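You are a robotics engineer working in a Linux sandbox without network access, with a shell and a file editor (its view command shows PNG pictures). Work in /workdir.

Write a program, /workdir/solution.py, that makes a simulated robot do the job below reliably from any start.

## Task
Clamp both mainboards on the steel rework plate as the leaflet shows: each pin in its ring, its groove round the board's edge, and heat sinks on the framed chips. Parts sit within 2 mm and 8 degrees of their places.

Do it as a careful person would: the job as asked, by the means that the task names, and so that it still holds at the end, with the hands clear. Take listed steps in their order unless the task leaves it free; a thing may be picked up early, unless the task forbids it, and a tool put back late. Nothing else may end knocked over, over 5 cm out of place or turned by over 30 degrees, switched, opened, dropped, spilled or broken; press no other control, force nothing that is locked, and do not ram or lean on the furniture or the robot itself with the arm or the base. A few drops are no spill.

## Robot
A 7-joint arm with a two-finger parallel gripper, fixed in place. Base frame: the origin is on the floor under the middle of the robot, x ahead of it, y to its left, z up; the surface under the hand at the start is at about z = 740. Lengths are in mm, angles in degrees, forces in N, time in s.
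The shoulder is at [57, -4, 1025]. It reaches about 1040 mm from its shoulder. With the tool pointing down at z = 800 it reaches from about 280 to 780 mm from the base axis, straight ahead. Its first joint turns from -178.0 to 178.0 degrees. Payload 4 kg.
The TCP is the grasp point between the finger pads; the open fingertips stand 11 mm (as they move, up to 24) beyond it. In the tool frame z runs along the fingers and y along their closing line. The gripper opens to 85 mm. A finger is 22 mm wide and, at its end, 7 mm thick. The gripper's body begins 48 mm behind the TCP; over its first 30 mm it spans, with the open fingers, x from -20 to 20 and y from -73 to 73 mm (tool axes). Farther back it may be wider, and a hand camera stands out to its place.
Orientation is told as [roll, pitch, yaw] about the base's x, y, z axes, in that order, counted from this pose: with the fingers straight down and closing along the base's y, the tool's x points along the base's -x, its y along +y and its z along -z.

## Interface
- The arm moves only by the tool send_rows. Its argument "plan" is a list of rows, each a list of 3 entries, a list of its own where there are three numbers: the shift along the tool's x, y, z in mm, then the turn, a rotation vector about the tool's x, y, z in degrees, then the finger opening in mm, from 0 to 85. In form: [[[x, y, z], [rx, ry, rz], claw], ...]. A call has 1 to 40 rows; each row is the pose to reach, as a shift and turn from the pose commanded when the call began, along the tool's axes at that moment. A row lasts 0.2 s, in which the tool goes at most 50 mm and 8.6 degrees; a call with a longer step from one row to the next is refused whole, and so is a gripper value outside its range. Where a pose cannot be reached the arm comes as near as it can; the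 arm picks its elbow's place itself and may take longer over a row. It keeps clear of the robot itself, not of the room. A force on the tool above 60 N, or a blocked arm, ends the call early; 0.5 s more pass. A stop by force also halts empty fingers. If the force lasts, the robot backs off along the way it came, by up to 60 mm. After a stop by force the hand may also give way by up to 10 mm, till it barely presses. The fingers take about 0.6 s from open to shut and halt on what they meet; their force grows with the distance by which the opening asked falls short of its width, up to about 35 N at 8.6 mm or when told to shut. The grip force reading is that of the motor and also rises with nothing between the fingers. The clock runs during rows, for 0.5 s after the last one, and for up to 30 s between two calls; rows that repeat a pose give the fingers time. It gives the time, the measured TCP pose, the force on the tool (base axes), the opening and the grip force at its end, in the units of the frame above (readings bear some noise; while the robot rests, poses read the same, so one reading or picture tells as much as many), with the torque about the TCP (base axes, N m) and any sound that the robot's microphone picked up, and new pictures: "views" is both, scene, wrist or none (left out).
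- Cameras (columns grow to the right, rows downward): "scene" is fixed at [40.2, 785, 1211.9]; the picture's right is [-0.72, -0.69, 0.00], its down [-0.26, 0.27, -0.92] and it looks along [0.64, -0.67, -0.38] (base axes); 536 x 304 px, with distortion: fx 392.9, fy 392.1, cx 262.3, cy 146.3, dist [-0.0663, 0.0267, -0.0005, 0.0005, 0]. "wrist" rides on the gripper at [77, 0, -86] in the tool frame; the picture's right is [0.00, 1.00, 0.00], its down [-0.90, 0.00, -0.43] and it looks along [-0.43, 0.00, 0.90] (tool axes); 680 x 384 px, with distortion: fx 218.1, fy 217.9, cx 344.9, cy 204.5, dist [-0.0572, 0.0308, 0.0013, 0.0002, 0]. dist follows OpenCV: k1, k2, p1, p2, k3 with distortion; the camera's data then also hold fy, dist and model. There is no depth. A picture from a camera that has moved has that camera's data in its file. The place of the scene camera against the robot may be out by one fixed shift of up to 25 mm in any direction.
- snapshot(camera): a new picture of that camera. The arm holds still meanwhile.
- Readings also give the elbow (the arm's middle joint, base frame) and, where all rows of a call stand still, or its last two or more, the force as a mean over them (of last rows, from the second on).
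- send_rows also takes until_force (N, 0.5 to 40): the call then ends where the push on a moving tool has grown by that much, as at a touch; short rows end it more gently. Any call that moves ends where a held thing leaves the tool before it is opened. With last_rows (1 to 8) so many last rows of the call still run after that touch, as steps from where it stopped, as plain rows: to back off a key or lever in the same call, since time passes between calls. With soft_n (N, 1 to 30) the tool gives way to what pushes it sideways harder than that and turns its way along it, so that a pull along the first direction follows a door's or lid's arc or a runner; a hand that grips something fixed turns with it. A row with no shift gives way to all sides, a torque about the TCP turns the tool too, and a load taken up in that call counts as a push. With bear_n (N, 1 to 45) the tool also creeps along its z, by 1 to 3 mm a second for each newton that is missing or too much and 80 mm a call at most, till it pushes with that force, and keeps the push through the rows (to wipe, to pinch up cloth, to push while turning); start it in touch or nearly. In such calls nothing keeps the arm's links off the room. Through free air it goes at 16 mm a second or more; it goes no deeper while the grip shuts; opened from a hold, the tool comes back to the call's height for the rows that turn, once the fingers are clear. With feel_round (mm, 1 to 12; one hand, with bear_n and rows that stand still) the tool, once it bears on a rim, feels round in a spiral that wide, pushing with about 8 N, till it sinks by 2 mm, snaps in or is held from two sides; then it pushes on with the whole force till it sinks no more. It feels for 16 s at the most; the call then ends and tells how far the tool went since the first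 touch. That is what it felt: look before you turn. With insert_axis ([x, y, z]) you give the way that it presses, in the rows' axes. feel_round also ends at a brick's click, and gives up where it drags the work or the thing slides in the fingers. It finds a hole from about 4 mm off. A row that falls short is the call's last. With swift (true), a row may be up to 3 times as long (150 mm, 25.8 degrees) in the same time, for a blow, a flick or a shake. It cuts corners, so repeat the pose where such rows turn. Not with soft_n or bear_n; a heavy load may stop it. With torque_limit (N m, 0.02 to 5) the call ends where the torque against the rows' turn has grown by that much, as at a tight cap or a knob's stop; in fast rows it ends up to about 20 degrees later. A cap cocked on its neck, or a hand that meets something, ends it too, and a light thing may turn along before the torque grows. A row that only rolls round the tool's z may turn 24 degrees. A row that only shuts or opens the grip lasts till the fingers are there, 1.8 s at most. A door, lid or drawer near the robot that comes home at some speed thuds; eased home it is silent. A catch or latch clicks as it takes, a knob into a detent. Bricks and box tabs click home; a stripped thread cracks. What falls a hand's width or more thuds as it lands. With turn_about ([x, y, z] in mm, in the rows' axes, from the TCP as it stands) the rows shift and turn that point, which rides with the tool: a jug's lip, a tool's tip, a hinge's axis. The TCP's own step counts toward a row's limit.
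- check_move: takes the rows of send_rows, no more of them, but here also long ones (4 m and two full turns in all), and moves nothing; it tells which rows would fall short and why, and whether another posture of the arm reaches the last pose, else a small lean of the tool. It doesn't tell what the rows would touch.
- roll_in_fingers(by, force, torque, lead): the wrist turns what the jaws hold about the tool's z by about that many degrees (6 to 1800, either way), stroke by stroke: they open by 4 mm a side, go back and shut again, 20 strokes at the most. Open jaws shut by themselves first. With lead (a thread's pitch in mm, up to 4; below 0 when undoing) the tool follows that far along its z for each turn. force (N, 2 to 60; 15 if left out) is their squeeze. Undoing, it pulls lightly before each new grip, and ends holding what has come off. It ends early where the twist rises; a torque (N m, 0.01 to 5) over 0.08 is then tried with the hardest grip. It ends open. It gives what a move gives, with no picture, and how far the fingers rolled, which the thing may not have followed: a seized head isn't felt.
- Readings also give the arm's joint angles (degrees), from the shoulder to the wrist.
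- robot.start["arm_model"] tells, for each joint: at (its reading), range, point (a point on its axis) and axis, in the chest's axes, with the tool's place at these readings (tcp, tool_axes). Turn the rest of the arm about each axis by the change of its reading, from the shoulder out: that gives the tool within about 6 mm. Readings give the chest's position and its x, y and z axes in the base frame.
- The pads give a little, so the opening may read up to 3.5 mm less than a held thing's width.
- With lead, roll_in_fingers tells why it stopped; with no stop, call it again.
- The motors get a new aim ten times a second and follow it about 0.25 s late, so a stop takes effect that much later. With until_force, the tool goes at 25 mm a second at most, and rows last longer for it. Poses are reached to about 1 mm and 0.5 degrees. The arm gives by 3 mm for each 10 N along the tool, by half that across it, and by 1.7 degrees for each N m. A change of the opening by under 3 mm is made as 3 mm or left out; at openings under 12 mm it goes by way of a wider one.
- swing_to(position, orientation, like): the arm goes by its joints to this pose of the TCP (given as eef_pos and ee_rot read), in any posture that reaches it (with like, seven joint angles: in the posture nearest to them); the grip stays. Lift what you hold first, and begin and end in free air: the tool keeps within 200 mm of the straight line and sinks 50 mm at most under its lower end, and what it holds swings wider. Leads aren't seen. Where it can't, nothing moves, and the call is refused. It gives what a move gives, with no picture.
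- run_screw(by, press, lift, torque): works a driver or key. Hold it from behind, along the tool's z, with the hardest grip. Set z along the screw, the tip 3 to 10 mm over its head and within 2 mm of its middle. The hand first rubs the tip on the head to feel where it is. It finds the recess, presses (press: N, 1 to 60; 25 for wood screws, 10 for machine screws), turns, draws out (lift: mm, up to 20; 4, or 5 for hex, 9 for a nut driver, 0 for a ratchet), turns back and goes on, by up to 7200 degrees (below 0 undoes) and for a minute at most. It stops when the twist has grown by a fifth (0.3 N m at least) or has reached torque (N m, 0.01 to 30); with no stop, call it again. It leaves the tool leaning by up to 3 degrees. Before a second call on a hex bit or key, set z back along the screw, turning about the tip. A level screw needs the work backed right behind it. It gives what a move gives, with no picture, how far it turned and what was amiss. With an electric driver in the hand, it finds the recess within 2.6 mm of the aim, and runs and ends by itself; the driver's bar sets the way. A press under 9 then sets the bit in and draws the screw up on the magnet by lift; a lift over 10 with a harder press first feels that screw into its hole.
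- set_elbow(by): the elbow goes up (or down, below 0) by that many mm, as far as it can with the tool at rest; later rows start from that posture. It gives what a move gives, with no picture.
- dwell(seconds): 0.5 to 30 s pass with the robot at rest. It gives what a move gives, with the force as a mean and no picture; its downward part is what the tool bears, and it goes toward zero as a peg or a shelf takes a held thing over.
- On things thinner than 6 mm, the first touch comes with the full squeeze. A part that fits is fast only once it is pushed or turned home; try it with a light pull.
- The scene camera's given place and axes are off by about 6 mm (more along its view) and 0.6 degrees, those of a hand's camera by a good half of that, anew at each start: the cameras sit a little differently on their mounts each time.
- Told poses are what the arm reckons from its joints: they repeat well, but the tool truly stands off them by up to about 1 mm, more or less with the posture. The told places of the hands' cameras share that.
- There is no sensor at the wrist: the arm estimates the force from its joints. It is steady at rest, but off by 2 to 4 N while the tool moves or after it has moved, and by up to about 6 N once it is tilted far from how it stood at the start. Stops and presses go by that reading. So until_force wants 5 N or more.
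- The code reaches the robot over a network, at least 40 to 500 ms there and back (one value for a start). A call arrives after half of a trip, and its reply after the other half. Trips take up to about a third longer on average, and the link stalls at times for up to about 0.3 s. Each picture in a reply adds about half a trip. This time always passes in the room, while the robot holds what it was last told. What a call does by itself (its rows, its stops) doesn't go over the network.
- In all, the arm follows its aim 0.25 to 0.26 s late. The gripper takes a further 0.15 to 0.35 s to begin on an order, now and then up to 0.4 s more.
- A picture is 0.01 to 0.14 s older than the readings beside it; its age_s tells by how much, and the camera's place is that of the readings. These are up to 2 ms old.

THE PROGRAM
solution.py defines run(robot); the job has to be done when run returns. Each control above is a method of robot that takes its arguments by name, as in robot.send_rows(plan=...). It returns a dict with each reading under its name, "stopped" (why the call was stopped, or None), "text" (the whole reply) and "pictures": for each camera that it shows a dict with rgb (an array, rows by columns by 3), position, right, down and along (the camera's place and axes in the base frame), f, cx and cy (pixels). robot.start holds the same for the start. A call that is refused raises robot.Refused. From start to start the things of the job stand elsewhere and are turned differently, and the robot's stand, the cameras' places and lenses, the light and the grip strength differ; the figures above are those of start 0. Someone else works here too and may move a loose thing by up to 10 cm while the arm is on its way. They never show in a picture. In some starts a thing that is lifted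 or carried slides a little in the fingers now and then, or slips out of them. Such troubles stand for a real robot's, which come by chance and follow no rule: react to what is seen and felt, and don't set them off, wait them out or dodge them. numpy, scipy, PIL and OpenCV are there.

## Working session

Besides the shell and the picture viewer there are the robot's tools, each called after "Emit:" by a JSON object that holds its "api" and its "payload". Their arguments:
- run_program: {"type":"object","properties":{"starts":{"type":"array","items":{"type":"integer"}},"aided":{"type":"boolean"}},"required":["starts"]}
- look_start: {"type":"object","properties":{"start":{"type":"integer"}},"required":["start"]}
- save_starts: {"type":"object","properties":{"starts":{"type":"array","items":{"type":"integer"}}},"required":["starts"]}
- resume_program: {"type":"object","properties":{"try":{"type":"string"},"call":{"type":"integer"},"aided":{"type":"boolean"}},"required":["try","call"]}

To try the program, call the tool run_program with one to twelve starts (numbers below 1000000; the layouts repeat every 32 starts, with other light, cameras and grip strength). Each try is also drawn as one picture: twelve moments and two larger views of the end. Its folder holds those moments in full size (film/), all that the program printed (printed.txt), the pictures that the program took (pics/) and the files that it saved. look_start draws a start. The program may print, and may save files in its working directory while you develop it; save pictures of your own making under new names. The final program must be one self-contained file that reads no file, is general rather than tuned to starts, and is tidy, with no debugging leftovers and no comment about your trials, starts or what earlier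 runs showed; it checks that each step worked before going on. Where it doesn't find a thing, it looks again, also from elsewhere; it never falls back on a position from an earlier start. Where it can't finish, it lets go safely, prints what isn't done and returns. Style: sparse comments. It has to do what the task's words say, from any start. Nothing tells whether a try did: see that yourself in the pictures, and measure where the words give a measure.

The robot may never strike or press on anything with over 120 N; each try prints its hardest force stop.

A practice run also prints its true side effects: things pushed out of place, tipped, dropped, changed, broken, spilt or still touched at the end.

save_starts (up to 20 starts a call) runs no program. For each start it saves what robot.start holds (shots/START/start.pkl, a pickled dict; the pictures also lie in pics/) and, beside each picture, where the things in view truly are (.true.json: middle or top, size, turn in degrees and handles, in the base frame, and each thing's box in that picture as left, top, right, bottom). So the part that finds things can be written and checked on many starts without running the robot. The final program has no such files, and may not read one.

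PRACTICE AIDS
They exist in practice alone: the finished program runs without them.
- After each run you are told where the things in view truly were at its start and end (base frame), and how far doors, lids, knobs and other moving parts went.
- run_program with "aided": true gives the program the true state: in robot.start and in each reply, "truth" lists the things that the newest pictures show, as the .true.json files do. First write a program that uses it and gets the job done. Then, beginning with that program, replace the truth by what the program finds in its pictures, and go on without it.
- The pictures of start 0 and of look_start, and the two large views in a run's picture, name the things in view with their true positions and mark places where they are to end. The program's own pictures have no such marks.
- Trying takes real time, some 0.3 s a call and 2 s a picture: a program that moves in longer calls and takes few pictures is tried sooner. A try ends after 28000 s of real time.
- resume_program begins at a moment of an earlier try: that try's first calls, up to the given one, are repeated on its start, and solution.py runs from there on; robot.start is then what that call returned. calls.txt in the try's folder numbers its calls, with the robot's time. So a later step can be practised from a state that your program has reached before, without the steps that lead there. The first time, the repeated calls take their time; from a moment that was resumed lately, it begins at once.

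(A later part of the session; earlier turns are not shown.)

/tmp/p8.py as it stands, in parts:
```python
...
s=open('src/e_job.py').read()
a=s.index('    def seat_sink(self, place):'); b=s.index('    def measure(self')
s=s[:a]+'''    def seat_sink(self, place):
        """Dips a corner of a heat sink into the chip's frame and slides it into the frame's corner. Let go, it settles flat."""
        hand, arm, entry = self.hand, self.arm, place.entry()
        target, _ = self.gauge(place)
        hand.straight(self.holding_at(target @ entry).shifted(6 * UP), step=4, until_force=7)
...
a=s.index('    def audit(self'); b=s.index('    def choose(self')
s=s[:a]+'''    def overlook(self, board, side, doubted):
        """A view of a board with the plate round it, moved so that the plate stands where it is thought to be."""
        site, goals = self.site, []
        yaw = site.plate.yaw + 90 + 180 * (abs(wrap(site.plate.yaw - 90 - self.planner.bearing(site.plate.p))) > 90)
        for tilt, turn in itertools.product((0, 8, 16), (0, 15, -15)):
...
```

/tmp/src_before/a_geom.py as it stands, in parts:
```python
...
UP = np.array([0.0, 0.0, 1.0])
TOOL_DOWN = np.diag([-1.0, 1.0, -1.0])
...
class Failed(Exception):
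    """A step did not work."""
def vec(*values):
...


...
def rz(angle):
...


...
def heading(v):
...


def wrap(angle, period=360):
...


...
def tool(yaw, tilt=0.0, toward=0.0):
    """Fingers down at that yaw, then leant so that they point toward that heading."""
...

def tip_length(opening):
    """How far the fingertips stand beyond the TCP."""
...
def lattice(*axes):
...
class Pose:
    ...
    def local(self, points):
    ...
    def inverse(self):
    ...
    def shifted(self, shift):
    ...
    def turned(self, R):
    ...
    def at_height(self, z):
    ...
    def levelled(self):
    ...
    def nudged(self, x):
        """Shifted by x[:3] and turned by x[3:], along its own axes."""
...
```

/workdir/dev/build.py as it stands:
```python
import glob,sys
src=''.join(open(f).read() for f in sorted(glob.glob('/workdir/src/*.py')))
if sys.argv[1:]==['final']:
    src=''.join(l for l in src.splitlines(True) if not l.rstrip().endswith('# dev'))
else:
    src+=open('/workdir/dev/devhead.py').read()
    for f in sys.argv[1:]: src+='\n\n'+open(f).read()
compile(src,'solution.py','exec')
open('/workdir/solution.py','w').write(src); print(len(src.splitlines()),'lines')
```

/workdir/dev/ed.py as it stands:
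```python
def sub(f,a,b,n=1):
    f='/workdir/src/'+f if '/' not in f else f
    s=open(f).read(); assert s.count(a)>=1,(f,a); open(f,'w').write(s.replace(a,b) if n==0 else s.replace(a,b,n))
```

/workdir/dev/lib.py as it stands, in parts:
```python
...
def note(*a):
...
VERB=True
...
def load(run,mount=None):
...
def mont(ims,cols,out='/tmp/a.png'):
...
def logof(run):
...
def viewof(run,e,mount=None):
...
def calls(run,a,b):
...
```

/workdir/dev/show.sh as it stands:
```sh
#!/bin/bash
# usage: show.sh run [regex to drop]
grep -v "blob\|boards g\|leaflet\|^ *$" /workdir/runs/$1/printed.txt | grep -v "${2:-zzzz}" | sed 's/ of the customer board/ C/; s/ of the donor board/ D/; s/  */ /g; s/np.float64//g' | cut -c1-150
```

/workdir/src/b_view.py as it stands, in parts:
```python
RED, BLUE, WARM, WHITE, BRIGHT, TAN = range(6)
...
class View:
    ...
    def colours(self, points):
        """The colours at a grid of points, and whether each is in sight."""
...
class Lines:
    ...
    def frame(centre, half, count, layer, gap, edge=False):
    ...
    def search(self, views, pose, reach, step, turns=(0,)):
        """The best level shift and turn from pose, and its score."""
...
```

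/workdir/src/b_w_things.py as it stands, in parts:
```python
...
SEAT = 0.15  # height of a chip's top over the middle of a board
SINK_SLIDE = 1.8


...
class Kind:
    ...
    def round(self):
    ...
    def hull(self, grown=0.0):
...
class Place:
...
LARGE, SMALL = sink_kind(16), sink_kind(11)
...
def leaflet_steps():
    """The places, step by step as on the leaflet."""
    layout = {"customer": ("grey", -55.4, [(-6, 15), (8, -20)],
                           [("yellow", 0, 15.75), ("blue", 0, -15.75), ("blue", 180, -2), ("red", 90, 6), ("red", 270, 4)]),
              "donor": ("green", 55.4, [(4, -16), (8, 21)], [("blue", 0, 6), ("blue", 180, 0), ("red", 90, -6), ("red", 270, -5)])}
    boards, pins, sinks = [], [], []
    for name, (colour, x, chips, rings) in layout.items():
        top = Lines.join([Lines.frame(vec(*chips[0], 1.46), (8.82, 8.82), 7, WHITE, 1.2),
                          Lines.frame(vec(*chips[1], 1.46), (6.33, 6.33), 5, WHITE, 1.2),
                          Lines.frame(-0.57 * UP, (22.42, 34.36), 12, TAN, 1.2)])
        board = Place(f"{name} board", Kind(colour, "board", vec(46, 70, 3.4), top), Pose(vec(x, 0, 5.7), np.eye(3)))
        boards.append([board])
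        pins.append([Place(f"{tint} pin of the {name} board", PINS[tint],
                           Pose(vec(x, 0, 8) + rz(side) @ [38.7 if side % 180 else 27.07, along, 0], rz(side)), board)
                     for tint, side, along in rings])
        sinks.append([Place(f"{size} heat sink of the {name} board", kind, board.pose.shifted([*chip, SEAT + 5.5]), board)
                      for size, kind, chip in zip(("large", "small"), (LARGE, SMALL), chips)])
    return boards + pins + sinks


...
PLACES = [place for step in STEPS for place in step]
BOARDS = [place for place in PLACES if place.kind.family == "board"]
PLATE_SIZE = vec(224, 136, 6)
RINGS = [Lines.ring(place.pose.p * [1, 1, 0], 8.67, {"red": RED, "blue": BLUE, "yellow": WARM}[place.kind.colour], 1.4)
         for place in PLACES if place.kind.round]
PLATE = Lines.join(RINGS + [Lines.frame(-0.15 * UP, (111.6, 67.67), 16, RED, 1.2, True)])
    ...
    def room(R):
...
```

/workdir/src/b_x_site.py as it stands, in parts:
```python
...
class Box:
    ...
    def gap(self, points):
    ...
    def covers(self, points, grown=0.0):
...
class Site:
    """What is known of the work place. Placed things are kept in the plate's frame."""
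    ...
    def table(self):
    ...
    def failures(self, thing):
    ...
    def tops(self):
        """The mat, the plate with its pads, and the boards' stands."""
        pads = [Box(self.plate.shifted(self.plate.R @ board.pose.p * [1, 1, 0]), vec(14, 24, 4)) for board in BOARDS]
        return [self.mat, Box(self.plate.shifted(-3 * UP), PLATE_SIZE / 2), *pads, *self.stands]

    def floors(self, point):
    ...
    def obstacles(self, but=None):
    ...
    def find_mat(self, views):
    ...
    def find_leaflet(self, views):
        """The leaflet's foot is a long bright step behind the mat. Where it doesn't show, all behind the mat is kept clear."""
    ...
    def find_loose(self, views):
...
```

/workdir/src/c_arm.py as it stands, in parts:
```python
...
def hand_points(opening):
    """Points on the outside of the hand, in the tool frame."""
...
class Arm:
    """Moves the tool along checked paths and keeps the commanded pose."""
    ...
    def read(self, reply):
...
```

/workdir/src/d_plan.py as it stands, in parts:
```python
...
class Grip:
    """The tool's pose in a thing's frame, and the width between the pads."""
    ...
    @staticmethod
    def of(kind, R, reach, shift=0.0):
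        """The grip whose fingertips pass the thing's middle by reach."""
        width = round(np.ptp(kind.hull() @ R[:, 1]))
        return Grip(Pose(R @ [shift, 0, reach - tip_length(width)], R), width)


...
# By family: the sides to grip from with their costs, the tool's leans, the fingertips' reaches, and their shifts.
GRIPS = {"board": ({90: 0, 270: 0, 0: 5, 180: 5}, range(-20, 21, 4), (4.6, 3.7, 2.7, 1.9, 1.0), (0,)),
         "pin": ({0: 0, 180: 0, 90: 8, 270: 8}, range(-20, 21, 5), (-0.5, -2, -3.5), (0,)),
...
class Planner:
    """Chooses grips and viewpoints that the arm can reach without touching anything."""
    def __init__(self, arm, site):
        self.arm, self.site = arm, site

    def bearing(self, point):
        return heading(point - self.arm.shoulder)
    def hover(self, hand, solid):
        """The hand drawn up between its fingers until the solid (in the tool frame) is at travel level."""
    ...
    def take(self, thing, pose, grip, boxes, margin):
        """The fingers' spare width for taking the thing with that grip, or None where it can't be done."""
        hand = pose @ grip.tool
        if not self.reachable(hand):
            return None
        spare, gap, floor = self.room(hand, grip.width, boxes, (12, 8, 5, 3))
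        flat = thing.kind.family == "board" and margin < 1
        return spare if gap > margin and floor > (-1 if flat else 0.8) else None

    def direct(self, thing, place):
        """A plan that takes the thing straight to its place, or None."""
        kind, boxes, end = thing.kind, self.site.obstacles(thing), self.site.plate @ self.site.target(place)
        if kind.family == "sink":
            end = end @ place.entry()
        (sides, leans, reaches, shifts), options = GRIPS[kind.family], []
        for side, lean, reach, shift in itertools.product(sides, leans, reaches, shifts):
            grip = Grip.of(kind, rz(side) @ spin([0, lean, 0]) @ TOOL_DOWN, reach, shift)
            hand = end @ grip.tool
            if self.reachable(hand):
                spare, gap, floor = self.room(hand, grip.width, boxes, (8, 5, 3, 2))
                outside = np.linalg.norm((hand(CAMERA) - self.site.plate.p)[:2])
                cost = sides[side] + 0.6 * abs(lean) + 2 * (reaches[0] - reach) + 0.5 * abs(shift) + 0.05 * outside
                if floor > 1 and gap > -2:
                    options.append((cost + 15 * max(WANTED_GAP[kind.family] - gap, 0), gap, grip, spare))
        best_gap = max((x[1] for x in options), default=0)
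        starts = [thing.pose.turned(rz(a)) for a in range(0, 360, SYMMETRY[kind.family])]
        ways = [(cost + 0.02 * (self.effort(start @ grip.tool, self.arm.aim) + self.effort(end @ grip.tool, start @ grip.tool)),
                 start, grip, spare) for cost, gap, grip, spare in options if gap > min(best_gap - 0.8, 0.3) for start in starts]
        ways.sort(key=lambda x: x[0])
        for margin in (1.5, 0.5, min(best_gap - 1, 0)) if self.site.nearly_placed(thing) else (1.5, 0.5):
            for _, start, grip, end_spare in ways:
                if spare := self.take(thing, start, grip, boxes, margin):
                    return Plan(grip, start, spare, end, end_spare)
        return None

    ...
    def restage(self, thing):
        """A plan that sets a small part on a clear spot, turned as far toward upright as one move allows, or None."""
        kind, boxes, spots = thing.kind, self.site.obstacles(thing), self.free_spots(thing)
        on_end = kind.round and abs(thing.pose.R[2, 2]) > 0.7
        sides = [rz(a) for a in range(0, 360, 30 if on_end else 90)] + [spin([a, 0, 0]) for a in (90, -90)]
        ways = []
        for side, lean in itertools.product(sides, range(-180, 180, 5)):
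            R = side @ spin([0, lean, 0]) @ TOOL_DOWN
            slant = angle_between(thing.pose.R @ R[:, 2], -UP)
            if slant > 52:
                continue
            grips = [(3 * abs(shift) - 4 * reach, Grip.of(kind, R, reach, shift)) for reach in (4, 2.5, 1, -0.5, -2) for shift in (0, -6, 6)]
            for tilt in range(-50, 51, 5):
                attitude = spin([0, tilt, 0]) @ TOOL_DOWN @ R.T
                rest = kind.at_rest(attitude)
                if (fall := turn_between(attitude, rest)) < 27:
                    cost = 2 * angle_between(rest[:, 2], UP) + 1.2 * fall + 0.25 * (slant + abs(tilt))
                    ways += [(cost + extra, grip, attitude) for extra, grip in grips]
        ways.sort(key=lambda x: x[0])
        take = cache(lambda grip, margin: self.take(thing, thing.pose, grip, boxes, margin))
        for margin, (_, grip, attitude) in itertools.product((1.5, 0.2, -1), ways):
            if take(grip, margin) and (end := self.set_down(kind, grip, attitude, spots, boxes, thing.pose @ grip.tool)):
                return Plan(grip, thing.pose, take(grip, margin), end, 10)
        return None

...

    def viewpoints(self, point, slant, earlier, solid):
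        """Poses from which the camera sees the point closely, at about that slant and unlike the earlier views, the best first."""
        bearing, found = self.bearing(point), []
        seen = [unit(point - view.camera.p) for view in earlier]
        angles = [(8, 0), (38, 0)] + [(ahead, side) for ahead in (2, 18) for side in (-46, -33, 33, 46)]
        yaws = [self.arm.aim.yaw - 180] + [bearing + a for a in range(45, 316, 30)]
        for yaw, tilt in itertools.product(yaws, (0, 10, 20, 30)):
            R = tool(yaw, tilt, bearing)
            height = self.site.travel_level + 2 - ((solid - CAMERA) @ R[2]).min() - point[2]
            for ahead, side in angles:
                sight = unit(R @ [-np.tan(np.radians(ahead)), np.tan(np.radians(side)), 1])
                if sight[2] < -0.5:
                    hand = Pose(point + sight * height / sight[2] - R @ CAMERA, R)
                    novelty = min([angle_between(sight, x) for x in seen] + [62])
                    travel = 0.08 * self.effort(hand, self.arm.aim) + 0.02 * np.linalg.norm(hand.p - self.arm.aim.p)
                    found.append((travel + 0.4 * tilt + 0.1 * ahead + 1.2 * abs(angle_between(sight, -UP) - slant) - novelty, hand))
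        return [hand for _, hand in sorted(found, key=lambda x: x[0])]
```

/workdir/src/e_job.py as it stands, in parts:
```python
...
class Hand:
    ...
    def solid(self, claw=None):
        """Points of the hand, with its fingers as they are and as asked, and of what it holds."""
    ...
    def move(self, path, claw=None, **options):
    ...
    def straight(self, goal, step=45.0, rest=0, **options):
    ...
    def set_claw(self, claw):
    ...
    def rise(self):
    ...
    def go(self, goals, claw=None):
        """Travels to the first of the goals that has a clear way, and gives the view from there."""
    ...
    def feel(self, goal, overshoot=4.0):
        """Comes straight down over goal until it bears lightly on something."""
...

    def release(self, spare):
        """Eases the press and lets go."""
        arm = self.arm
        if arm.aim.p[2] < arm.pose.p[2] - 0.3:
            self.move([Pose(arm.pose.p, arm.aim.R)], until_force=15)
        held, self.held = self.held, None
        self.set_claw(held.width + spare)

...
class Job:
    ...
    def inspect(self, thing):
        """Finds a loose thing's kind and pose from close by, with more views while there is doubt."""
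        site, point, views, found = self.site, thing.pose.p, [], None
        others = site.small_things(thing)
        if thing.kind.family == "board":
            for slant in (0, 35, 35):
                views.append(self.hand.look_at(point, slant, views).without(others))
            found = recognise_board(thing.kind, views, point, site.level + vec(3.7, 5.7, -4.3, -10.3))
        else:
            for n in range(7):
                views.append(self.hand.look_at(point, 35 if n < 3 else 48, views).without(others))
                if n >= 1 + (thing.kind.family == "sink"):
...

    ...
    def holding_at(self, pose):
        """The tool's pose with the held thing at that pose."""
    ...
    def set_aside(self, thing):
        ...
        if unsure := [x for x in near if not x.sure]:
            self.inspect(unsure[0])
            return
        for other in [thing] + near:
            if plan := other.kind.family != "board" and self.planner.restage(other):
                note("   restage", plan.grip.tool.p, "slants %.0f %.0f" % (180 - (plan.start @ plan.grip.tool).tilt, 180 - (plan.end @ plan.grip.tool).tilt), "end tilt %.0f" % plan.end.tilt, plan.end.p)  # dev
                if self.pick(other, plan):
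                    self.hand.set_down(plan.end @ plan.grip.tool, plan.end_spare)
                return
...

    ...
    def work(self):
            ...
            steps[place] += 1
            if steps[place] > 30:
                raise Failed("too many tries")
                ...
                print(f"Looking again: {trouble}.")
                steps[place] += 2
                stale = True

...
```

View /tmp/a.png

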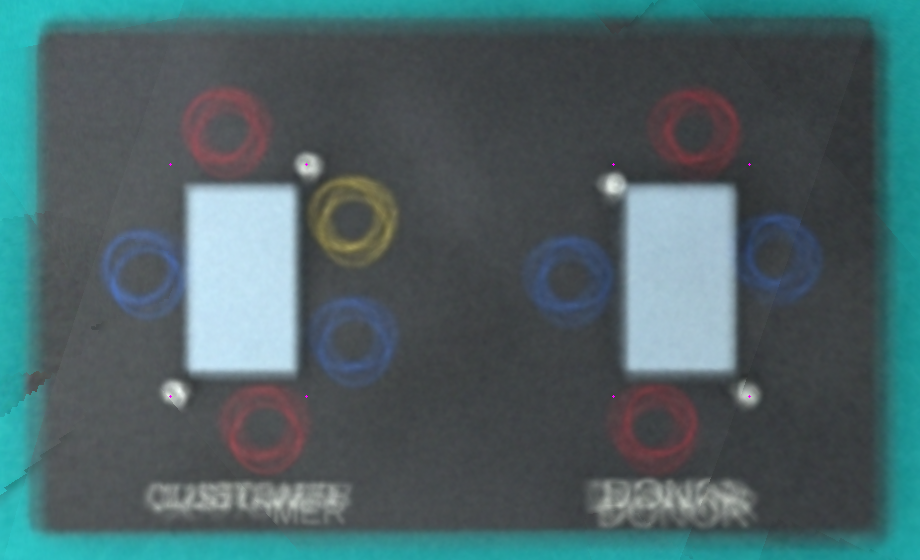

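```bash
cd /workdir && python3 - <<'E'
exec(open('dev/ed.py').read())
sub('b_w_things.py','''PLATE_SIZE = vec(224, 136, 6)
''','''PLATE_SIZE = vec(224, 136, 6)
PEGS = dict(zip(BOARDS, ([(17.3, 28.7), (-16.2, -28.2)], [(-17.2, 23.8), (16.5, -28.5)])))
''')
sub('b_x_site.py','''        """The mat, the plate with its pads, and the boards' stands."""
        pads = [Box(self.plate.shifted(self.plate.R @ board.pose.p * [1, 1, 0]), vec(14, 24, 4)) for board in BOARDS]
        return [self.mat, Box(self.plate.shifted(-3 * UP), PLATE_SIZE / 2), *pads, *self.stands]
''','''        """The mat, the plate with its pads and bare pegs, and the boards' stands."""
        tops = [self.mat, Box(self.plate.shifted(-3 * UP), PLATE_SIZE / 2), *self.stands]
        for board, pegs in PEGS.items():
            pad = self.plate @ board.pose.at_height(0)
            tops.append(Box(pad, vec(14, 24, 4)))
            tops += [Box(pad.nudged([*peg, 0, 0, 0, 0]), vec(3, 3, 7), True) for peg in pegs if board not in self.placed]
        return tops

    def board_heights(self, point):
        """Where a level board's middle may be: on the plate or a pad, or else on a stand, the mat or the table."""
        return self.level + 1.7 + (vec(0, 4) if self.tops()[1].covers(point) else vec(2, -6, -12))
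''')
sub('e_job.py','''site.level + vec(3.7, 5.7, -4.3, -10.3))''','''site.board_heights(point))''')
sub('d_plan.py','''range(-20, 21, 4), (4.6, 3.7, 2.7, 1.9, 1.0), (0,)),''','''range(-20, 21, 4), (4.6, 3.7), (0, -13, 13, -26, 26)),''')
sub('d_plan.py','''        flat = thing.kind.family == "board" and margin < 1
        return spare if gap > margin and floor > (-1 if flat else 0.8) else None
''','''        return spare if gap > margin and floor > 0.8 else None
''')
sub('d_plan.py','''        self.arm, self.site = arm, site

''','''        self.arm, self.site, self.random = arm, site, np.random.default_rng(0)

    def ranked(self, ways, thing):
        """By cost, which comes first in each. After failures with the thing the order is shaken, to try other ways."""
        doubt = 8 * max(self.site.failures(thing) - 1, 0)
        return sorted(ways, key=lambda way: way[0] + doubt * self.random.random())

''')
sub('d_plan.py','''        ways.sort(key=lambda x: x[0])
        for margin in (1.5''','''        ways = self.ranked(ways, thing)
        for margin in (1.5''')
sub('d_plan.py','''        ways.sort(key=lambda x: x[0])
        take = cache(''','''        take = cache(''')
sub('d_plan.py','''itertools.product((1.5, 0.2, -1), ways):''','''itertools.product((1.5, 0.2, -1), self.ranked(ways, thing)):''')
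sub('d_plan.py','''    def viewpoints(self''','''    def slide(self, board):
        """A board on a bare top is too thin to pinch. Gives the grip that cages one of its chip frames, and the poses
        by which it is pushed till its far end stands out over an edge; None if it doesn't lie on the mat or the plate."""
        site, kind, start = self.site, board.kind, board.pose.levelled()
        tops, boxes = site.tops(), site.obstacles(board)
        base = tops[int(tops[1].covers(start.p))]
        height = base.pose.p[2] + base.half[2]
        if abs(board.pose.p[2] - kind.depth(board.pose.R) - height) > 1.8:
            return None
        fixed = [site.leaflet] + [box for box in tops if box.pose.p[2] + box.half[2] > height]
        outline, ways = kind.top.points[kind.top.layer == TAN][::2], []
        frames = [(x.board.pose.local(x.pose.p), x.kind.size[0] + 2.5) for x in PLACES if x.kind.family == "sink" and x.board.kind is kind]
        for side in range(0, 360, 90):
            edge = base.pose.turned(rz(side))
            depth, half = abs(base.half @ rz(side))[:2]
            for along in np.arange(40 - half, half - 40, 12):
                end = Pose(edge([depth - 8, along, 0]), edge.R).at_height(start.p[2])
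                first = start.yaw + wrap(heading(end.p - start.p) + 90 - start.yaw, 180)
                last = first + wrap(edge.yaw + 90 - first, 180)
                stops = [start, Pose(start.p, rz(first)), Pose(end.p, rz(first)), Pose(end.p, rz(last))]
                path = [Pose(a.p + t * (b.p - a.p), rz(a.yaw + t * wrap(b.yaw - a.yaw))) for a, b in itertools.pairwise(stops)
                        for t in np.linspace(0, 1, 2 + int(np.linalg.norm(b.p - a.p) + abs(wrap(b.yaw - a.yaw))) // 5)[1:]]
                swept = np.vstack([pose.at_height(height + 2)(outline) for pose in path[::2]])
                brushes = sum(weight * np.maximum(4 - box.gap(swept), 0).sum() for weight, group in ((3, fixed), (1, boxes)) for box in group)
                ways.append((0.1 * len(path) + brushes, edge.R[:, 0], path))
        for (_, out, path), flip in itertools.product(self.ranked(ways, board), (0, 180)):
            out = out @ path[-1].R
            chip, width = min(frames, key=lambda frame: frame[0] @ out)
            cage = Grip(Pose(vec(*chip[:2], tip_length(width) - 0.57), rz(flip) @ TOOL_DOWN), round(width + 0.6))
            joints = [self.arm.joints(pose @ cage.tool) for pose in [start] + path]
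            if any(q is None for q in joints) or abs(np.diff(joints, axis=0)).max() > 40:
                continue
            if any(self.room(pose @ cage.tool, cage.width, [site.leaflet], (6,))[1] < 1 for pose in [start] + path[::4]):
                continue
            grips = [Grip.of(kind, R, 4.6, 26 * round(out @ R[:, 0])) for R in (rz(side) @ TOOL_DOWN for side in (90, 270))]
            if any(self.take(board, path[-1], grip, boxes, 3) for grip in grips):
                return cage, path
        return None

    def viewpoints(self''')
sub('e_job.py','''    def release(self, spare):''','''    def push(self, board, cage, path):
        """Sets the fingertips loosely round a chip frame and leads the board along the path."""
        goal = board.pose.levelled().shifted((board.pose.R - board.pose.levelled().R) @ (cage.tool.p * [1, 1, 0])) @ cage.tool
        self.go([self.planner.hover(goal, hand_points(cage.width))], cage.width + 6)
        self.straight(goal.shifted(7 * UP), step=4, until_force=7)
        self.feel(goal)
        level = self.arm.pose.p[2] + 0.2
        self.move([self.arm.aim.at_height(level)] * 2, cage.width)
        done = self.move([(pose @ cage.tool).at_height(level) for pose in path], until_force=9)
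        board.pose, board.sure = (self.arm.pose @ cage.tool.inverse()).at_height(board.pose.p[2]), False
        self.set_claw(cage.width + 6)
        self.rise()
        if not done:
            raise Failed("a board met something as it was pushed")

    def release(self, spare):''')
sub('e_job.py','''            self.inspect(unsure[0])
            return
''','''            self.inspect(unsure[0])
            return
        if way := thing.kind.family == "board" and self.planner.slide(thing):
            note("   slide", way[0].tool.p, way[1][-1].p, way[1][-1].yaw, len(way[1]))  # dev
            self.hand.push(thing, *way)
            return
''')
E
cat > dev/x_drop.py <<'E'
DROPS = {0: [(lambda s: s.plate([0, 10, 0]), 10), (lambda s: s.plate([-118, 10, 0]), 30)], 1: [(lambda s: s.plate([45, -10, 0]), 25), (lambda s: s.plate([-125, 100, 0]), 40)]}
LAST = 2
_seat = Job.seat
def seat(self, place, plan):
    todo = DROPS.get(PLACES.index(place))
    if todo:
        hand = self.hand
        f, yaw = todo.pop(0)
        p = f(self.site)
        hand.go([self.planner.hover(self.holding_at(Pose(vec(*p[:2], self.site.level), rz(yaw) @ self.site.plate.R)), hand.solid())])
        width, hand.held = hand.held.width, None
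        hand.set_claw(width + 6)
        self.site.setbacks.clear()
        raise Failed("test drop")
    _seat(self, place, plan)
Job.seat = seat
Job.open_places = lambda self: [p for p in PLACES[:LAST] if p not in self.site.placed]
E
cat > /tmp/t.py <<'E'
exec(open('dev/lib.py').read())
import types
L={e['call']:e for e in logof('026_start28')}
st=pickle.load(open(glob.glob('shots/*/start.pkl')[0],'rb'))
arm=Arm(types.SimpleNamespace(start=st)); site=Site(); e=L[41]
site.level=e['level']; site.plate=Pose(*e['plate'])
vs=[viewof('026_start28',L[c]) for c in range(35,39)]; VERB=False
site.find_mat(vs); site.find_leaflet(vs); site.find_loose(vs)
pl=Planner(arm,site)
for P,yaw in ((vec(555.4,344,747.7),-62.5),(site.plate([0,10,1.7]),-80),(site.plate([-160,60,-4.3]),-10),(site.plate([-100,115,-4.3]),0)):
    b=[x for x in site.loose if x.kind is BOARDS[0].kind][0]; b.pose=Pose(P,rz(yaw)); b.sure=True
    t=time.time(); d=pl.direct(b,BOARDS[0]); t1=time.time(); w=pl.slide(b)
    print(P,bool(d),w and (w[0].tool.p,w[0].width,w[1][-1].p,round(w[1][-1].yaw),len(w[1])),'%.1f %.1f'%(t1-t,time.time()-t1))
    if w: b.pose=w[1][-1]; d=pl.direct(b,BOARDS[0]); print('   ',d and (d.grip.tool.p,d.grip.width))
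E
python3 /tmp/t.py
```

```text
[555.4 344.  747.7] True (array([-6.  , 15.  , 23.67]), 19, array([450.29, 329.05, 747.7 ]), -89, 28) 0.7 0.6
    (array([ -0.  , -26.  ,  16.99]), 46)
[588.06 103.76 753.67] True (array([-6.  , 15.  , 23.67]), 19, array([518.06, 103.18, 753.67]), -90, 18) 0.7 0.1
    (array([ -0.  , -26.  ,  16.99]), 46)
[636.73 264.17 747.67] True (array([  8. , -20. ,  23.8]), 14, array([567.38, 434.19, 747.67]), 1, 49) 0.7 0.6
    (array([ 0.  , 26.  , 16.99]), 46)
[692.23 204.63 747.67] True (array([  8. , -20. ,  23.8]), 14, array([449.6 , 401.05, 747.67]), 91, 82) 0.7 0.6
    (array([ 0.  , 26.  , 16.99]), 46)
```

```bash
cd /workdir && python3 - <<'E'
exec(open('dev/ed.py').read())
sub('d_plan.py','''    def of(kind, R, reach, shift=0.0):
        """The grip whose fingertips pass the thing's middle by reach."""
        width = round(np.ptp(kind.hull() @ R[:, 1]))
        return Grip(Pose(R @ [shift, 0, reach - tip_length(width)], R), width)''','''    def of(kind, R, reach, shift):
        """The grip whose fingertips pass by reach the point that lies shift from the thing's middle."""
        width = round(np.ptp(kind.hull() @ R[:, 1]))
        return Grip(Pose(shift + (reach - tip_length(width)) * R[:, 2], R), width)''')
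sub('d_plan.py','''TOOL_DOWN, reach, shift)
''','''TOOL_DOWN, reach, shift * rz(side)[:, 0])
''')
sub('d_plan.py','''Grip.of(kind, R, reach, shift)) for reach''','''Grip.of(kind, R, reach, shift * R[:, 0])) for reach''')
sub('d_plan.py','''            grips = [Grip.of(kind, R, 4.6, 26 * round(out @ R[:, 0])) for R in (rz(side) @ TOOL_DOWN for side in (90, 270))]''','''            grips = [Grip.of(kind, rz(side) @ TOOL_DOWN, 4.6, 26 * out) for side in (90, 270)]''')
E
python3 /tmp/t.py; python3 dev/mkres.py 026_start28 34 dev/x_drop.py
```

```text
[555.4 344.  747.7] False (array([-6.  , 15.  , 23.67]), 19, array([450.29, 329.05, 747.7 ]), -89, 28) 0.8 0.7
    (array([ -0.  , -26.  ,  16.99]), 46)
[588.06 103.76 753.67] False (array([-6.  , 15.  , 23.67]), 19, array([518.06, 103.18, 753.67]), -90, 18) 0.8 0.1
    (array([ -0.  , -26.  ,  16.99]), 46)
[636.73 264.17 747.67] False (array([  8. , -20. ,  23.8]), 14, array([567.38, 434.19, 747.67]), 1, 49) 0.8 0.6
    (array([ 0.  , 26.  , 16.99]), 46)
[692.23 204.63 747.67] False (array([  8. , -20. ,  23.8]), 14, array([449.6 , 401.05, 747.67]), 91, 82) 0.7 0.6
    (array([ 0.  , 26.  , 16.99]), 46)
1766 lines
```

Emit:
{"api": "resume_program", "payload": {"try": "026_start28", "call": 34, "aided": true}}

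```text
start 28: the program ran to its end; ended at 448 s after 110 calls; force stops 0; side effects: none; picture: runs/029_start28/film.png
truly, at the start (base frame, mm): customer mainboard middle [667.0, 273.0, 756.0], turned -90.0 degrees; donor mainboard middle [666.0, 368.0, 756.0], turned -90.0 degrees; steel rework plate middle [579.0, 102.0, 753.0], turned -90.0 degrees; red clamp pin middle [630.0, -82.0, 754.0], turned -126.0 degrees; red clamp pin middle [677.0, 105.0, 754.0], turned 178.0 degrees; blue clamp pin middle [468.0, -208.0, 754.0], turned 132.0 degrees; blue clamp pin middle [692.0, -205.0, 754.0], turned -69.0 degrees; yellow clamp pin middle [630.0, -141.0, 754.0], turned 17.0 degrees; red clamp pin middle [519.0, -89.0, 754.0], turned -44.0 degrees; red clamp pin middle [674.0, 34.0, 754.0], turned -26.0 degrees; blue clamp pin middle [702.0, -25.0, 754.0], turned 160.0 degrees; blue clamp pin middle [488.0, -135.0, 754.0], turned -107.0 degrees; large heat sink middle [696.0, 198.0, 751.0], turned -33.0 degrees; small heat sink middle [354.0, 132.0, 745.0], turned 169.0 degrees; large heat sink middle [636.0, 447.0, 750.0], turned -118.0 degrees; small heat sink middle [526.0, 397.0, 751.0], turned 22.0 degrees
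truly, at the end (base frame, mm): customer mainboard middle [497.0, 336.0, 748.0], turned -75.0 degrees; donor mainboard middle [666.0, 368.0, 756.0], turned -90.0 degrees; steel rework plate middle [579.0, 102.0, 753.0], turned -90.0 degrees; red clamp pin middle [630.0, -82.0, 754.0], turned -126.0 degrees; red clamp pin middle [677.0, 105.0, 754.0], turned 178.0 degrees; blue clamp pin middle [468.0, -208.0, 754.0], turned 132.0 degrees; blue clamp pin middle [692.0, -205.0, 754.0], turned -69.0 degrees; yellow clamp pin middle [630.0, -141.0, 754.0], turned 17.0 degrees; red clamp pin middle [519.0, -89.0, 754.0], turned -44.0 degrees; red clamp pin middle [674.0, 34.0, 754.0], turned -26.0 degrees; blue clamp pin middle [702.0, -25.0, 754.0], turned 160.0 degrees; blue clamp pin middle [488.0, -135.0, 754.0], turned -107.0 degrees; large heat sink middle [696.0, 198.0, 751.0], turned -33.0 degrees; small heat sink middle [354.0, 132.0, 745.0], turned 169.0 degrees; large heat sink middle [637.0, 448.0, 749.0], turned -115.0 degrees; small heat sink middle [526.0, 397.0, 751.0], turned 22.0 degrees
```

```bash
cd /workdir && dev/show.sh 029_start28 "plate moved\|True\|gauge\|held share" | head -90
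```

```text
[38 112] == customer board grey 46.0 [552.8 345.99 754.97] False
[41 122] board grey [(0.26), (0.61), (0.3)] [554.11 346.79 747.35] yaw -68.0 tilt 0.3 share 0.86
[44 132] upright yellow [526.34 398.93 753.25] dz -0.72 share 0.32 coloured 0.41
[44 132] recognise copper 11.0 [525.47 397.39 751.47] up [-0. 0. 1.] miss 0.14/0.16 margin 1.68 views 3
[44 132] slide [-6. 15. 23.67] [450.08 341.05 747.67] -89.4594898223877 26
[48 144] feel 0.86 0.76 [0.0, -1.1, 5.2]
[52 156] == customer board grey 46.0 [449.73 340.14 747.67] False
[55 163] board grey [(0.15), (0.16), (0.14)] [448.96 344.65 744.08] yaw -177.8 tilt 1.5 share 0.12
Looking again: no grey board is where one was seen.
[59 181] == customer board grey 46.0 [552.5 346.19 754.97] False
[62 189] board grey [(0.28), (0.77), (0.34)] [553.68 346.26 747.7 ] yaw -69.0 tilt 0.2 share 0.85
[65 200] upright yellow [526.23 399.07 753.7 ] dz -0.26 share 0.21 coloured 0.43
[65 200] recognise copper 11.0 [525.39 397.48 751.47] up [ 0. -0. 1.] miss 0.18/0.21 margin 1.64 views 3
[65 200] slide [-6. 15. 23.67] [450.08 341.05 747.67] -89.4594898223877 26
[69 212] feel 0.66 0.56 [-0.3, -1.7, 2.9]
Looking again: a board met something as it was pushed.
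[77 231] == customer board grey 46.0 [554.92 345.03 754.97] False
[80 240] board grey [(0.26), (0.53), (0.35)] [555.51 346.56 747.78] yaw -70.5 tilt 0.4 share 0.82
[83 250] upright yellow [526.44 399.01 753.59] dz -0.38 share 0.26 coloured 0.43
[83 250] recognise copper 11.0 [525.58 397.48 751.47] up [-0. -0. 1.] miss 0.15/0.16 margin 1.81 views 3
[83 250] slide [-6. 15. 23.67] [450.08 341.05 747.67] -89.4594898223877 27
[87 262] feel 0.96 0.86 [-0.3, -1.9, 3.5]
[91 273] == customer board grey 46.0 [449.87 340.19 747.67] False
[94 281] board grey [(0.15), (0.14), (0.14)] [448.83 341.37 758.1 ] yaw -178.2 tilt 0.4 share 0.05
Looking again: no grey board is where one was seen.
[98 299] == customer board grey 46.0 [545.85 345.44 754.97] False
[101 307] board grey [(0.28), (0.61), (0.3)] [545.91 345.07 747.8 ] yaw -72.5 tilt 0.2 share 0.86
[104 318] upright yellow [526.41 398.92 753.79] dz -0.18 share 0.31 coloured 0.43
[104 318] recognise copper 11.0 [525.38 397.29 751.47] up [-0. -0. 1.] miss 0.20/0.21 margin 1.52 views 3
[104 318] slide [-6. 15. 23.67] [450.19 329.05 747.67] -89.4594898223877 24
[108 330] feel 0.76 0.66 [-0.2, -1.8, 4.1]
[112 341] == customer board grey 46.0 [449.64 329.4 747.67] False
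[115 349] board grey [(0.15), (0.13), (0.14)] [450.38 325.32 748.93] yaw 106.0 tilt 0.2 share 0.06
Looking again: no grey board is where one was seen.
[119 366] == customer board grey 46.0 [518.1 339.19 754.97] False
[122 375] board grey [(0.27), (0.69), (0.3)] [518.87 339.91 747.88] yaw -74.5 tilt 0.2 share 0.80
[125 386] upright yellow [526.49 398.95 753.86] dz -0.10 share 0.26 coloured 0.41
[125 386] recognise copper 11.0 [525.46 397.37 751.47] up [-0. -0. 1.] miss 0.15/0.16 margin 1.57 views 3
[125 386] slide [-6. 15. 23.67] [450.19 329.05 747.67] -89.4594898223877 18
[129 398] feel 0.86 0.76 [-1.6, -2.3, 5.2]
[133 408] == customer board grey 46.0 [449.5 331.06 747.67] False
[136 416] board grey [(0.17), (0.16), (0.16)] [447.89 332.52 750.23] yaw 103.8 tilt 2.5 share 0.08
Looking again: no grey board is where one was seen.
[140 433] == customer board grey 46.0 [497.76 336.03 754.97] False
[143 441] board grey [(0.28), (0.73), (0.3)] [497.05 336.84 747.57] yaw -75.1 tilt 0.2 share 0.85
Stopped: too many tries. Not done: customer board, donor board.
[144 448] END
```

```bash
cd /workdir && cat > /tmp/t.py <<'E'
exec(open('dev/lib.py').read())
calls('029_start28',48,51); calls('029_start28',129,132)
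run='025_start28'
L={e['call']:e for e in logof(run)}
ims=[]
for cs,P,yaw in (((16,),vec(666.84,273.61,755.67),-89.6),((46,),None,0)):
    if P is None:
        import re
        m=re.search(r'board green.*?\] \[(.*?)\] yaw (\S+)',open(f'runs/{run}/printed.txt').read()); P=vec(*m[1].split()); yaw=float(m[2])
    v=viewof(run,L[cs[0]]); xs,ys=np.arange(-25,25,0.125),np.arange(37,-37,-0.125)
    g=lattice(ys,xs,[0])[:,[1,0,2]].reshape(len(ys),len(xs),3)
    im=np.ascontiguousarray(v.colours(Pose(P,rz(yaw))(g))[0]*1.4)
    for x in range(-20,21,10):
        for y in range(-30,31,10): cv2.circle(im,((x+25)*8,(37-y)*8),2,(255,0,255),-1)
    ims.append(im)
mont(ims,2)
E
python3 /tmp/t.py
```

```text
48 144.5 r 3 c 25.0 [566.2 358.2 772.1] yaw-68 lag [0.43 0.24 2.1 ] [-0.1  0.1  0.1] F [0.0, -1.1, 5.2] 25.2 0.5  []
49 145.9 r 2 c 19.0 [565.9 358.1 772.5] yaw-68 lag [0.13 0.14 0.2 ] [-0.2  0.1  0. ] F [0.3, -0.6, 2.7] 19.2 0.2  
50 151.9 r 26 c 19.0 [464.7 346.3 772.1] yaw-90 lag [-0.32 -0.89 -0.2 ] [-0.2 -0.  -0.2] F [0.6, -2.6, -0.2] 19.2 0.1  
51 153.8 r 2 c 25.0 [465.7 346.8 772. ] yaw-90 lag [ 0.68 -0.39 -0.3 ] [-0.2 -0.  -0.1] F [0.4, -2.2, -0.5] 25.2 0.2  
129 397.7 r 3 c 25.0 [531.7 350.  772.1] yaw-75 lag [-0.01  0.3   2.1 ] [ 0.2  0.1 -0.1] F [-1.6, -2.3, 5.2] 25.2 0.5  []
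130 399.5 r 2 c 19.0 [531.6 350.1 772.5] yaw-75 lag [-0.11  0.4   0.2 ] [ 0.2  0.1 -0.1] F [-1.3, -1.8, 2.9] 19.2 0.2  
131 404.1 r 18 c 19.0 [464.3 337.2 773.4] yaw-89 lag [-0.83  2.01  1.1 ] [ 0.1 -0.3  0.2] F [0.8, 1.2, 4.7] 19.2 0.2  
132 405.6 r 2 c 25.0 [463.6 336.2 773.2] yaw-89 lag [-1.53  1.01  0.9 ] [-0.1  0.2  0.3] F [-1.0, 1.3, 2.2] 25.2 0.0  
```

View /tmp/a.png

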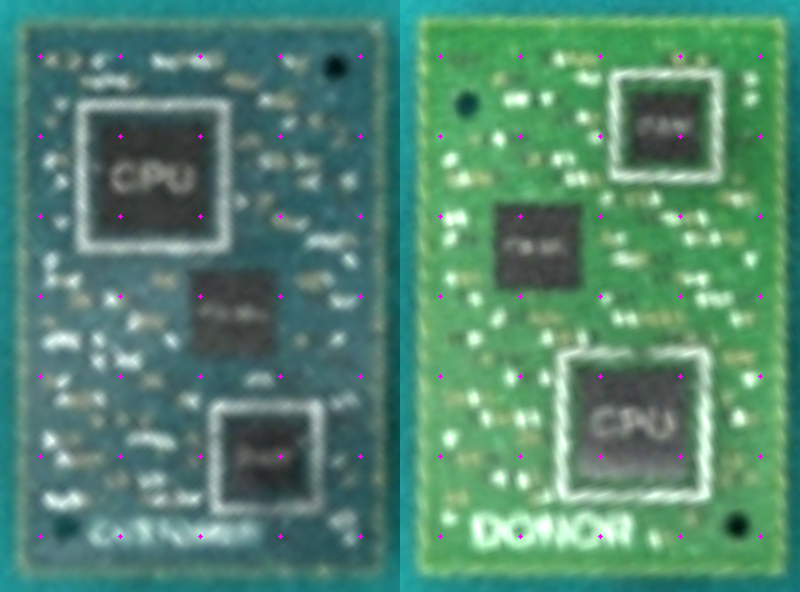

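```bash
cd /workdir && python3 - <<'E'
s=open('src/d_plan.py').read()
a=s.index('    def slide(self'); b=s.index('    def viewpoints(')
s=s[:a]+'''    def slide(self, board):
        """A board on a bare top is too thin to pinch. Gives the grip that cages its large chip frame, and the poses by which
        it is pushed till its other end stands out over an edge; None if it doesn't lie on the mat or the plate."""
        site, kind, start = self.site, board.kind, board.pose.levelled()
        tops, boxes = site.tops(), site.obstacles(board)
        base = tops[int(tops[1].covers(start.p))]
        height = base.pose.p[2] + base.half[2]
        if abs(board.pose.p[2] - kind.depth(board.pose.R) - height) > 1.8:
            return None
        chip = next(x.board.pose.local(x.pose.p) for x in PLACES if x.kind is LARGE and x.board.kind is kind)
        out = vec(0, -np.sign(chip[1]), 0)
        fixed = [site.leaflet] + [box for box in tops if box.pose.p[2] + box.half[2] > height]
        outline, ways = kind.top.points[kind.top.layer == TAN][::2], []
        for side in range(0, 360, 90):
            edge = base.pose.turned(rz(side)).at_height(start.p[2])
            depth, half = abs(base.half @ rz(side))[:2]
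            for along in np.arange(45 - half, half - 45, 12):
                end = Pose(edge([depth - 8, along, 0]), edge.R @ rz(-heading(out)))
                sideways = rz(start.yaw + wrap(heading(end.p - start.p) - start.yaw, 180))
                path = level_path(start, Pose(start.p, sideways), Pose(end.p, sideways), end)
                swept = np.vstack([pose.at_height(height + 2)(outline) for pose in path[::2]])
                brushes = sum(weight * np.maximum(4 - box.gap(swept), 0).sum() for weight, group in ((3, fixed), (1, boxes)) for box in group)
                ways.append((0.1 * len(path) + brushes, path))
        cages = [Grip.of(kind, rz(side) @ TOOL_DOWN, PCB_TOP, chip * [1, 1, 0] - 2 * out, 19) for side in (90, 270)]
        grips = [Grip.of(kind, cage.tool.R, 4.6, 26 * out) for cage in cages]
        for (_, path), cage in itertools.product(self.ranked(ways, board), cages):
            hands = [pose @ cage.tool for pose in [start] + path]
            joints = [self.arm.joints(hand) for hand in hands]
            if (all(q is not None for q in joints) and abs(np.diff(joints, axis=0)).max() < 40
                    and all(self.room(hand, cage.width, [site.leaflet], (6,))[1] > 1 for hand in hands[::4])
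                    and any(self.take(board, path[-1], grip, boxes, 3) for grip in grips)):
                return cage, path
        return None

'''+s[b:]
open('src/d_plan.py','w').write(s)
exec(open('dev/ed.py').read())
sub('d_plan.py','''    def of(kind, R, reach, shift):''','''    def of(kind, R, reach, shift, width=None):''')
sub('d_plan.py','''        width = round(np.ptp''','''        width = width or round(np.ptp''')
sub('b_w_things.py','''SINK_SLIDE = 1.8
''','''PCB_TOP = 0.57  # depth of a board's bare top under its middle
SINK_SLIDE = 1.8
''')
sub('b_w_things.py','Lines.frame(-0.57 * UP','Lines.frame(-PCB_TOP * UP')
open('src/a_geom.py','a').write('''

def level_path(*stops):
    """Level poses through the stops, about 5 mm or degrees apart, without the first."""
    path = []
    for a, b in zip(stops, stops[1:]):
        turn = wrap(b.yaw - a.yaw)
        n = 1 + int(np.linalg.norm(b.p - a.p) + abs(turn)) // 5
        path += [Pose(a.p + t * (b.p - a.p), rz(a.yaw + t * turn)) for t in np.arange(1, n + 1) / n]
    return path
''')
sub('e_job.py','''        goal = board.pose.levelled().shifted((board.pose.R - board.pose.levelled().R) @ (cage.tool.p * [1, 1, 0])) @ cage.tool
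''','''        goal = (board.pose.levelled() @ cage.tool).shifted(board.pose.R[2, :2] @ cage.tool.p[:2] * UP)
''')
sub('e_job.py','''        level = self.arm.pose.p[2] + 0.2
        self.move([self.arm.aim.at_height(level)] * 2, cage.width)
''','''        level = self.arm.pose.p[2] - 0.6
        self.move([self.arm.aim.at_height(level)] * 2, cage.width)
''')
sub('e_job.py','''            if steps[place] > 30:''','''            if steps[place] > 60:''')
sub('e_job.py','''                steps[place] += 2
''','''                steps[place] += 3
''')
E
python3 /tmp/t.py >/dev/null; python3 dev/mkres.py 026_start28 34 dev/x_drop.py
```

```text
1772 lines
```

Emit:
{"api": "resume_program", "payload": {"try": "026_start28", "call": 34, "aided": true}}

```text
start 28: the program ran to its end; ended at 660 s after 188 calls; force stops 0; side effects: none; picture: runs/030_start28/film.png
truly, at the start (base frame, mm): customer mainboard middle [667.0, 273.0, 756.0], turned -90.0 degrees; donor mainboard middle [666.0, 368.0, 756.0], turned -90.0 degrees; steel rework plate middle [579.0, 102.0, 753.0], turned -90.0 degrees; red clamp pin middle [630.0, -82.0, 754.0], turned -126.0 degrees; red clamp pin middle [677.0, 105.0, 754.0], turned 178.0 degrees; blue clamp pin middle [468.0, -208.0, 754.0], turned 132.0 degrees; blue clamp pin middle [692.0, -205.0, 754.0], turned -69.0 degrees; yellow clamp pin middle [630.0, -141.0, 754.0], turned 17.0 degrees; red clamp pin middle [519.0, -89.0, 754.0], turned -44.0 degrees; red clamp pin middle [674.0, 34.0, 754.0], turned -26.0 degrees; blue clamp pin middle [702.0, -25.0, 754.0], turned 160.0 degrees; blue clamp pin middle [488.0, -135.0, 754.0], turned -107.0 degrees; large heat sink middle [696.0, 198.0, 751.0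], turned -33.0 degrees; small heat sink middle [354.0, 132.0, 745.0], turned 169.0 degrees; large heat sink middle [636.0, 447.0, 750.0], turned -118.0 degrees; small heat sink middle [526.0, 397.0, 751.0], turned 22.0 degrees
truly, at the end (base frame, mm): customer mainboard middle [458.0, 358.0, 748.0], turned -2.0 degrees; donor mainboard middle [666.0, 368.0, 756.0], turned -90.0 degrees; steel rework plate middle [579.0, 102.0, 753.0], turned -90.0 degrees; red clamp pin middle [630.0, -82.0, 754.0], turned -126.0 degrees; red clamp pin middle [677.0, 105.0, 754.0], turned 178.0 degrees; blue clamp pin middle [468.0, -208.0, 754.0], turned 132.0 degrees; blue clamp pin middle [692.0, -205.0, 754.0], turned -69.0 degrees; yellow clamp pin middle [630.0, -141.0, 754.0], turned 17.0 degrees; red clamp pin middle [519.0, -89.0, 754.0], turned -44.0 degrees; red clamp pin middle [674.0, 34.0, 754.0], turned -26.0 degrees; blue clamp pin middle [702.0, -25.0, 754.0], turned 160.0 degrees; blue clamp pin middle [488.0, -135.0, 754.0], turned -107.0 degrees; large heat sink middle [696.0, 198.0, 751.0], turned -33.0 degrees; small heat sink middle [354.0, 132.0, 745.0], turned 169.0 degrees; large heat sink middle [637.0, 449.0, 749.0], turned -108.0 degrees; small heat sink middle [526.0, 397.0, 751.0], turned 22.0 degrees
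```

```bash
cd /workdir && dev/show.sh 030_start28 "plate moved\|True\|gauge\|held share\|upright\|recognise\|==" | head -90
```

```text
[41 122] board grey [(0.28), (0.54), (0.33)] [554.09 346.93 747.26] yaw -68.2 tilt 0.4 share 0.75
[44 133] slide [-6. 17. 23.66] [449.9 360.05 747.67] -89.45948982238771 52
[48 144] feel -0.02 -0.12 [-0.1, -2.1, 5.0]
[56 168] board grey [(0.13), (0.13), (0.15)] [448.51 357.74 744.33] yaw -177.7 tilt 0.6 share 0.12
Looking again: no grey board is where one was seen.
[63 190] board grey [(0.25), (0.58), (0.33)] [554.49 347.82 747.56] yaw -46.5 tilt 0.1 share 0.81
[66 201] slide [-6. 17. 23.66] [449.9 360.05 747.67] -89.45948982238771 47
[70 212] feel -0.02 -0.02 [-0.2, -1.7, 3.0]
[78 235] board grey [(0.14), (0.14), (0.13)] [443.64 359.35 744.1 ] yaw 2.2 tilt 1.1 share 0.11
Looking again: no grey board is where one was seen.
[85 258] board grey [(0.26), (0.54), (0.34)] [553.5 348.96 747.66] yaw -31.3 tilt 0.1 share 0.81
[88 268] slide [-6. 17. 23.66] [450.01 348.05 747.67] -89.45948982238771 46
[92 280] feel -0.32 -0.42 [-0.7, -2.2, 4.0]
Looking again: a board met something as it was pushed.
[103 308] board grey [(0.29), (0.61), (0.33)] [550.98 350.16 747.79] yaw -12.1 tilt 0.2 share 0.89
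[106 319] slide [-6. 17. 23.66] [450.01 348.05 747.67] -89.45948982238771 43
[110 331] feel -0.02 -0.12 [-0.7, -2.0, 5.5]
[118 352] board grey [(0.14), (0.14), (0.12)] [448.47 351.88 744.52] yaw -177.3 tilt 3.0 share 0.07
Looking again: no grey board is where one was seen.
[125 375] board grey [(0.25), (0.55), (0.36)] [548.14 350.57 747.76] yaw 1.2 tilt 0.1 share 0.92
[128 386] slide [-6. 17. 23.66] [450.01 348.05 747.67] -89.45948982238771 40
[132 398] feel -0.22 -0.32 [0.1, -3.1, 4.6]
[139 419] board grey [(0.14), (0.14), (0.15)] [448.44 342.76 744.42] yaw -177.8 tilt 1.9 share 0.12
Looking again: no grey board is where one was seen.
[146 442] board grey [(0.26), (0.69), (0.32)] [528.1 350.15 747.69] yaw 3.2 tilt 0.2 share 0.85
[149 453] slide [-6. 17. 23.66] [449.9 360.05 747.67] -89.45948982238771 36
[153 465] feel -0.22 -0.32 [-1.0, -2.1, 4.0]
Looking again: a board met something as it was pushed.
[164 492] board grey [(0.26), (0.53), (0.33)] [521.75 350.06 747.52] yaw -6.9 tilt 0.2 share 0.90
[167 504] slide [-6. 17. 23.66] [449.9 360.05 747.67] -89.45948982238771 33
[171 515] feel -0.02 -0.12 [-0.7, -0.8, 3.1]
Looking again: a board met something as it was pushed.
[182 543] board grey [(0.24), (0.64), (0.32)] [486.8 354.97 747.57] yaw -3.1 tilt 0.1 share 0.93
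[185 554] slide [-6. 17. 23.66] [449.9 360.05 747.67] -89.45948982238771 26
[189 566] feel -0.42 -0.42 [-0.7, -1.4, 4.3]
Looking again: a board met something as it was pushed.
[200 595] board grey [(0.25), (0.67), (0.32)] [464.96 358.46 747.67] yaw -2.2 tilt 0.1 share 0.82
[203 606] slide [-6. 17. 23.66] [449.9 360.05 747.67] -89.45948982238771 22
[207 618] feel -0.02 -0.12 [-0.8, -2.5, 3.4]
Looking again: a board met something as it was pushed.
[218 646] board grey [(0.24), (0.5), (0.28)] [457.56 359.11 747.66] yaw -2.1 tilt 0.1 share 0.81
Stopped: too many tries. Not done: customer board, donor board.
[222 660] END
```

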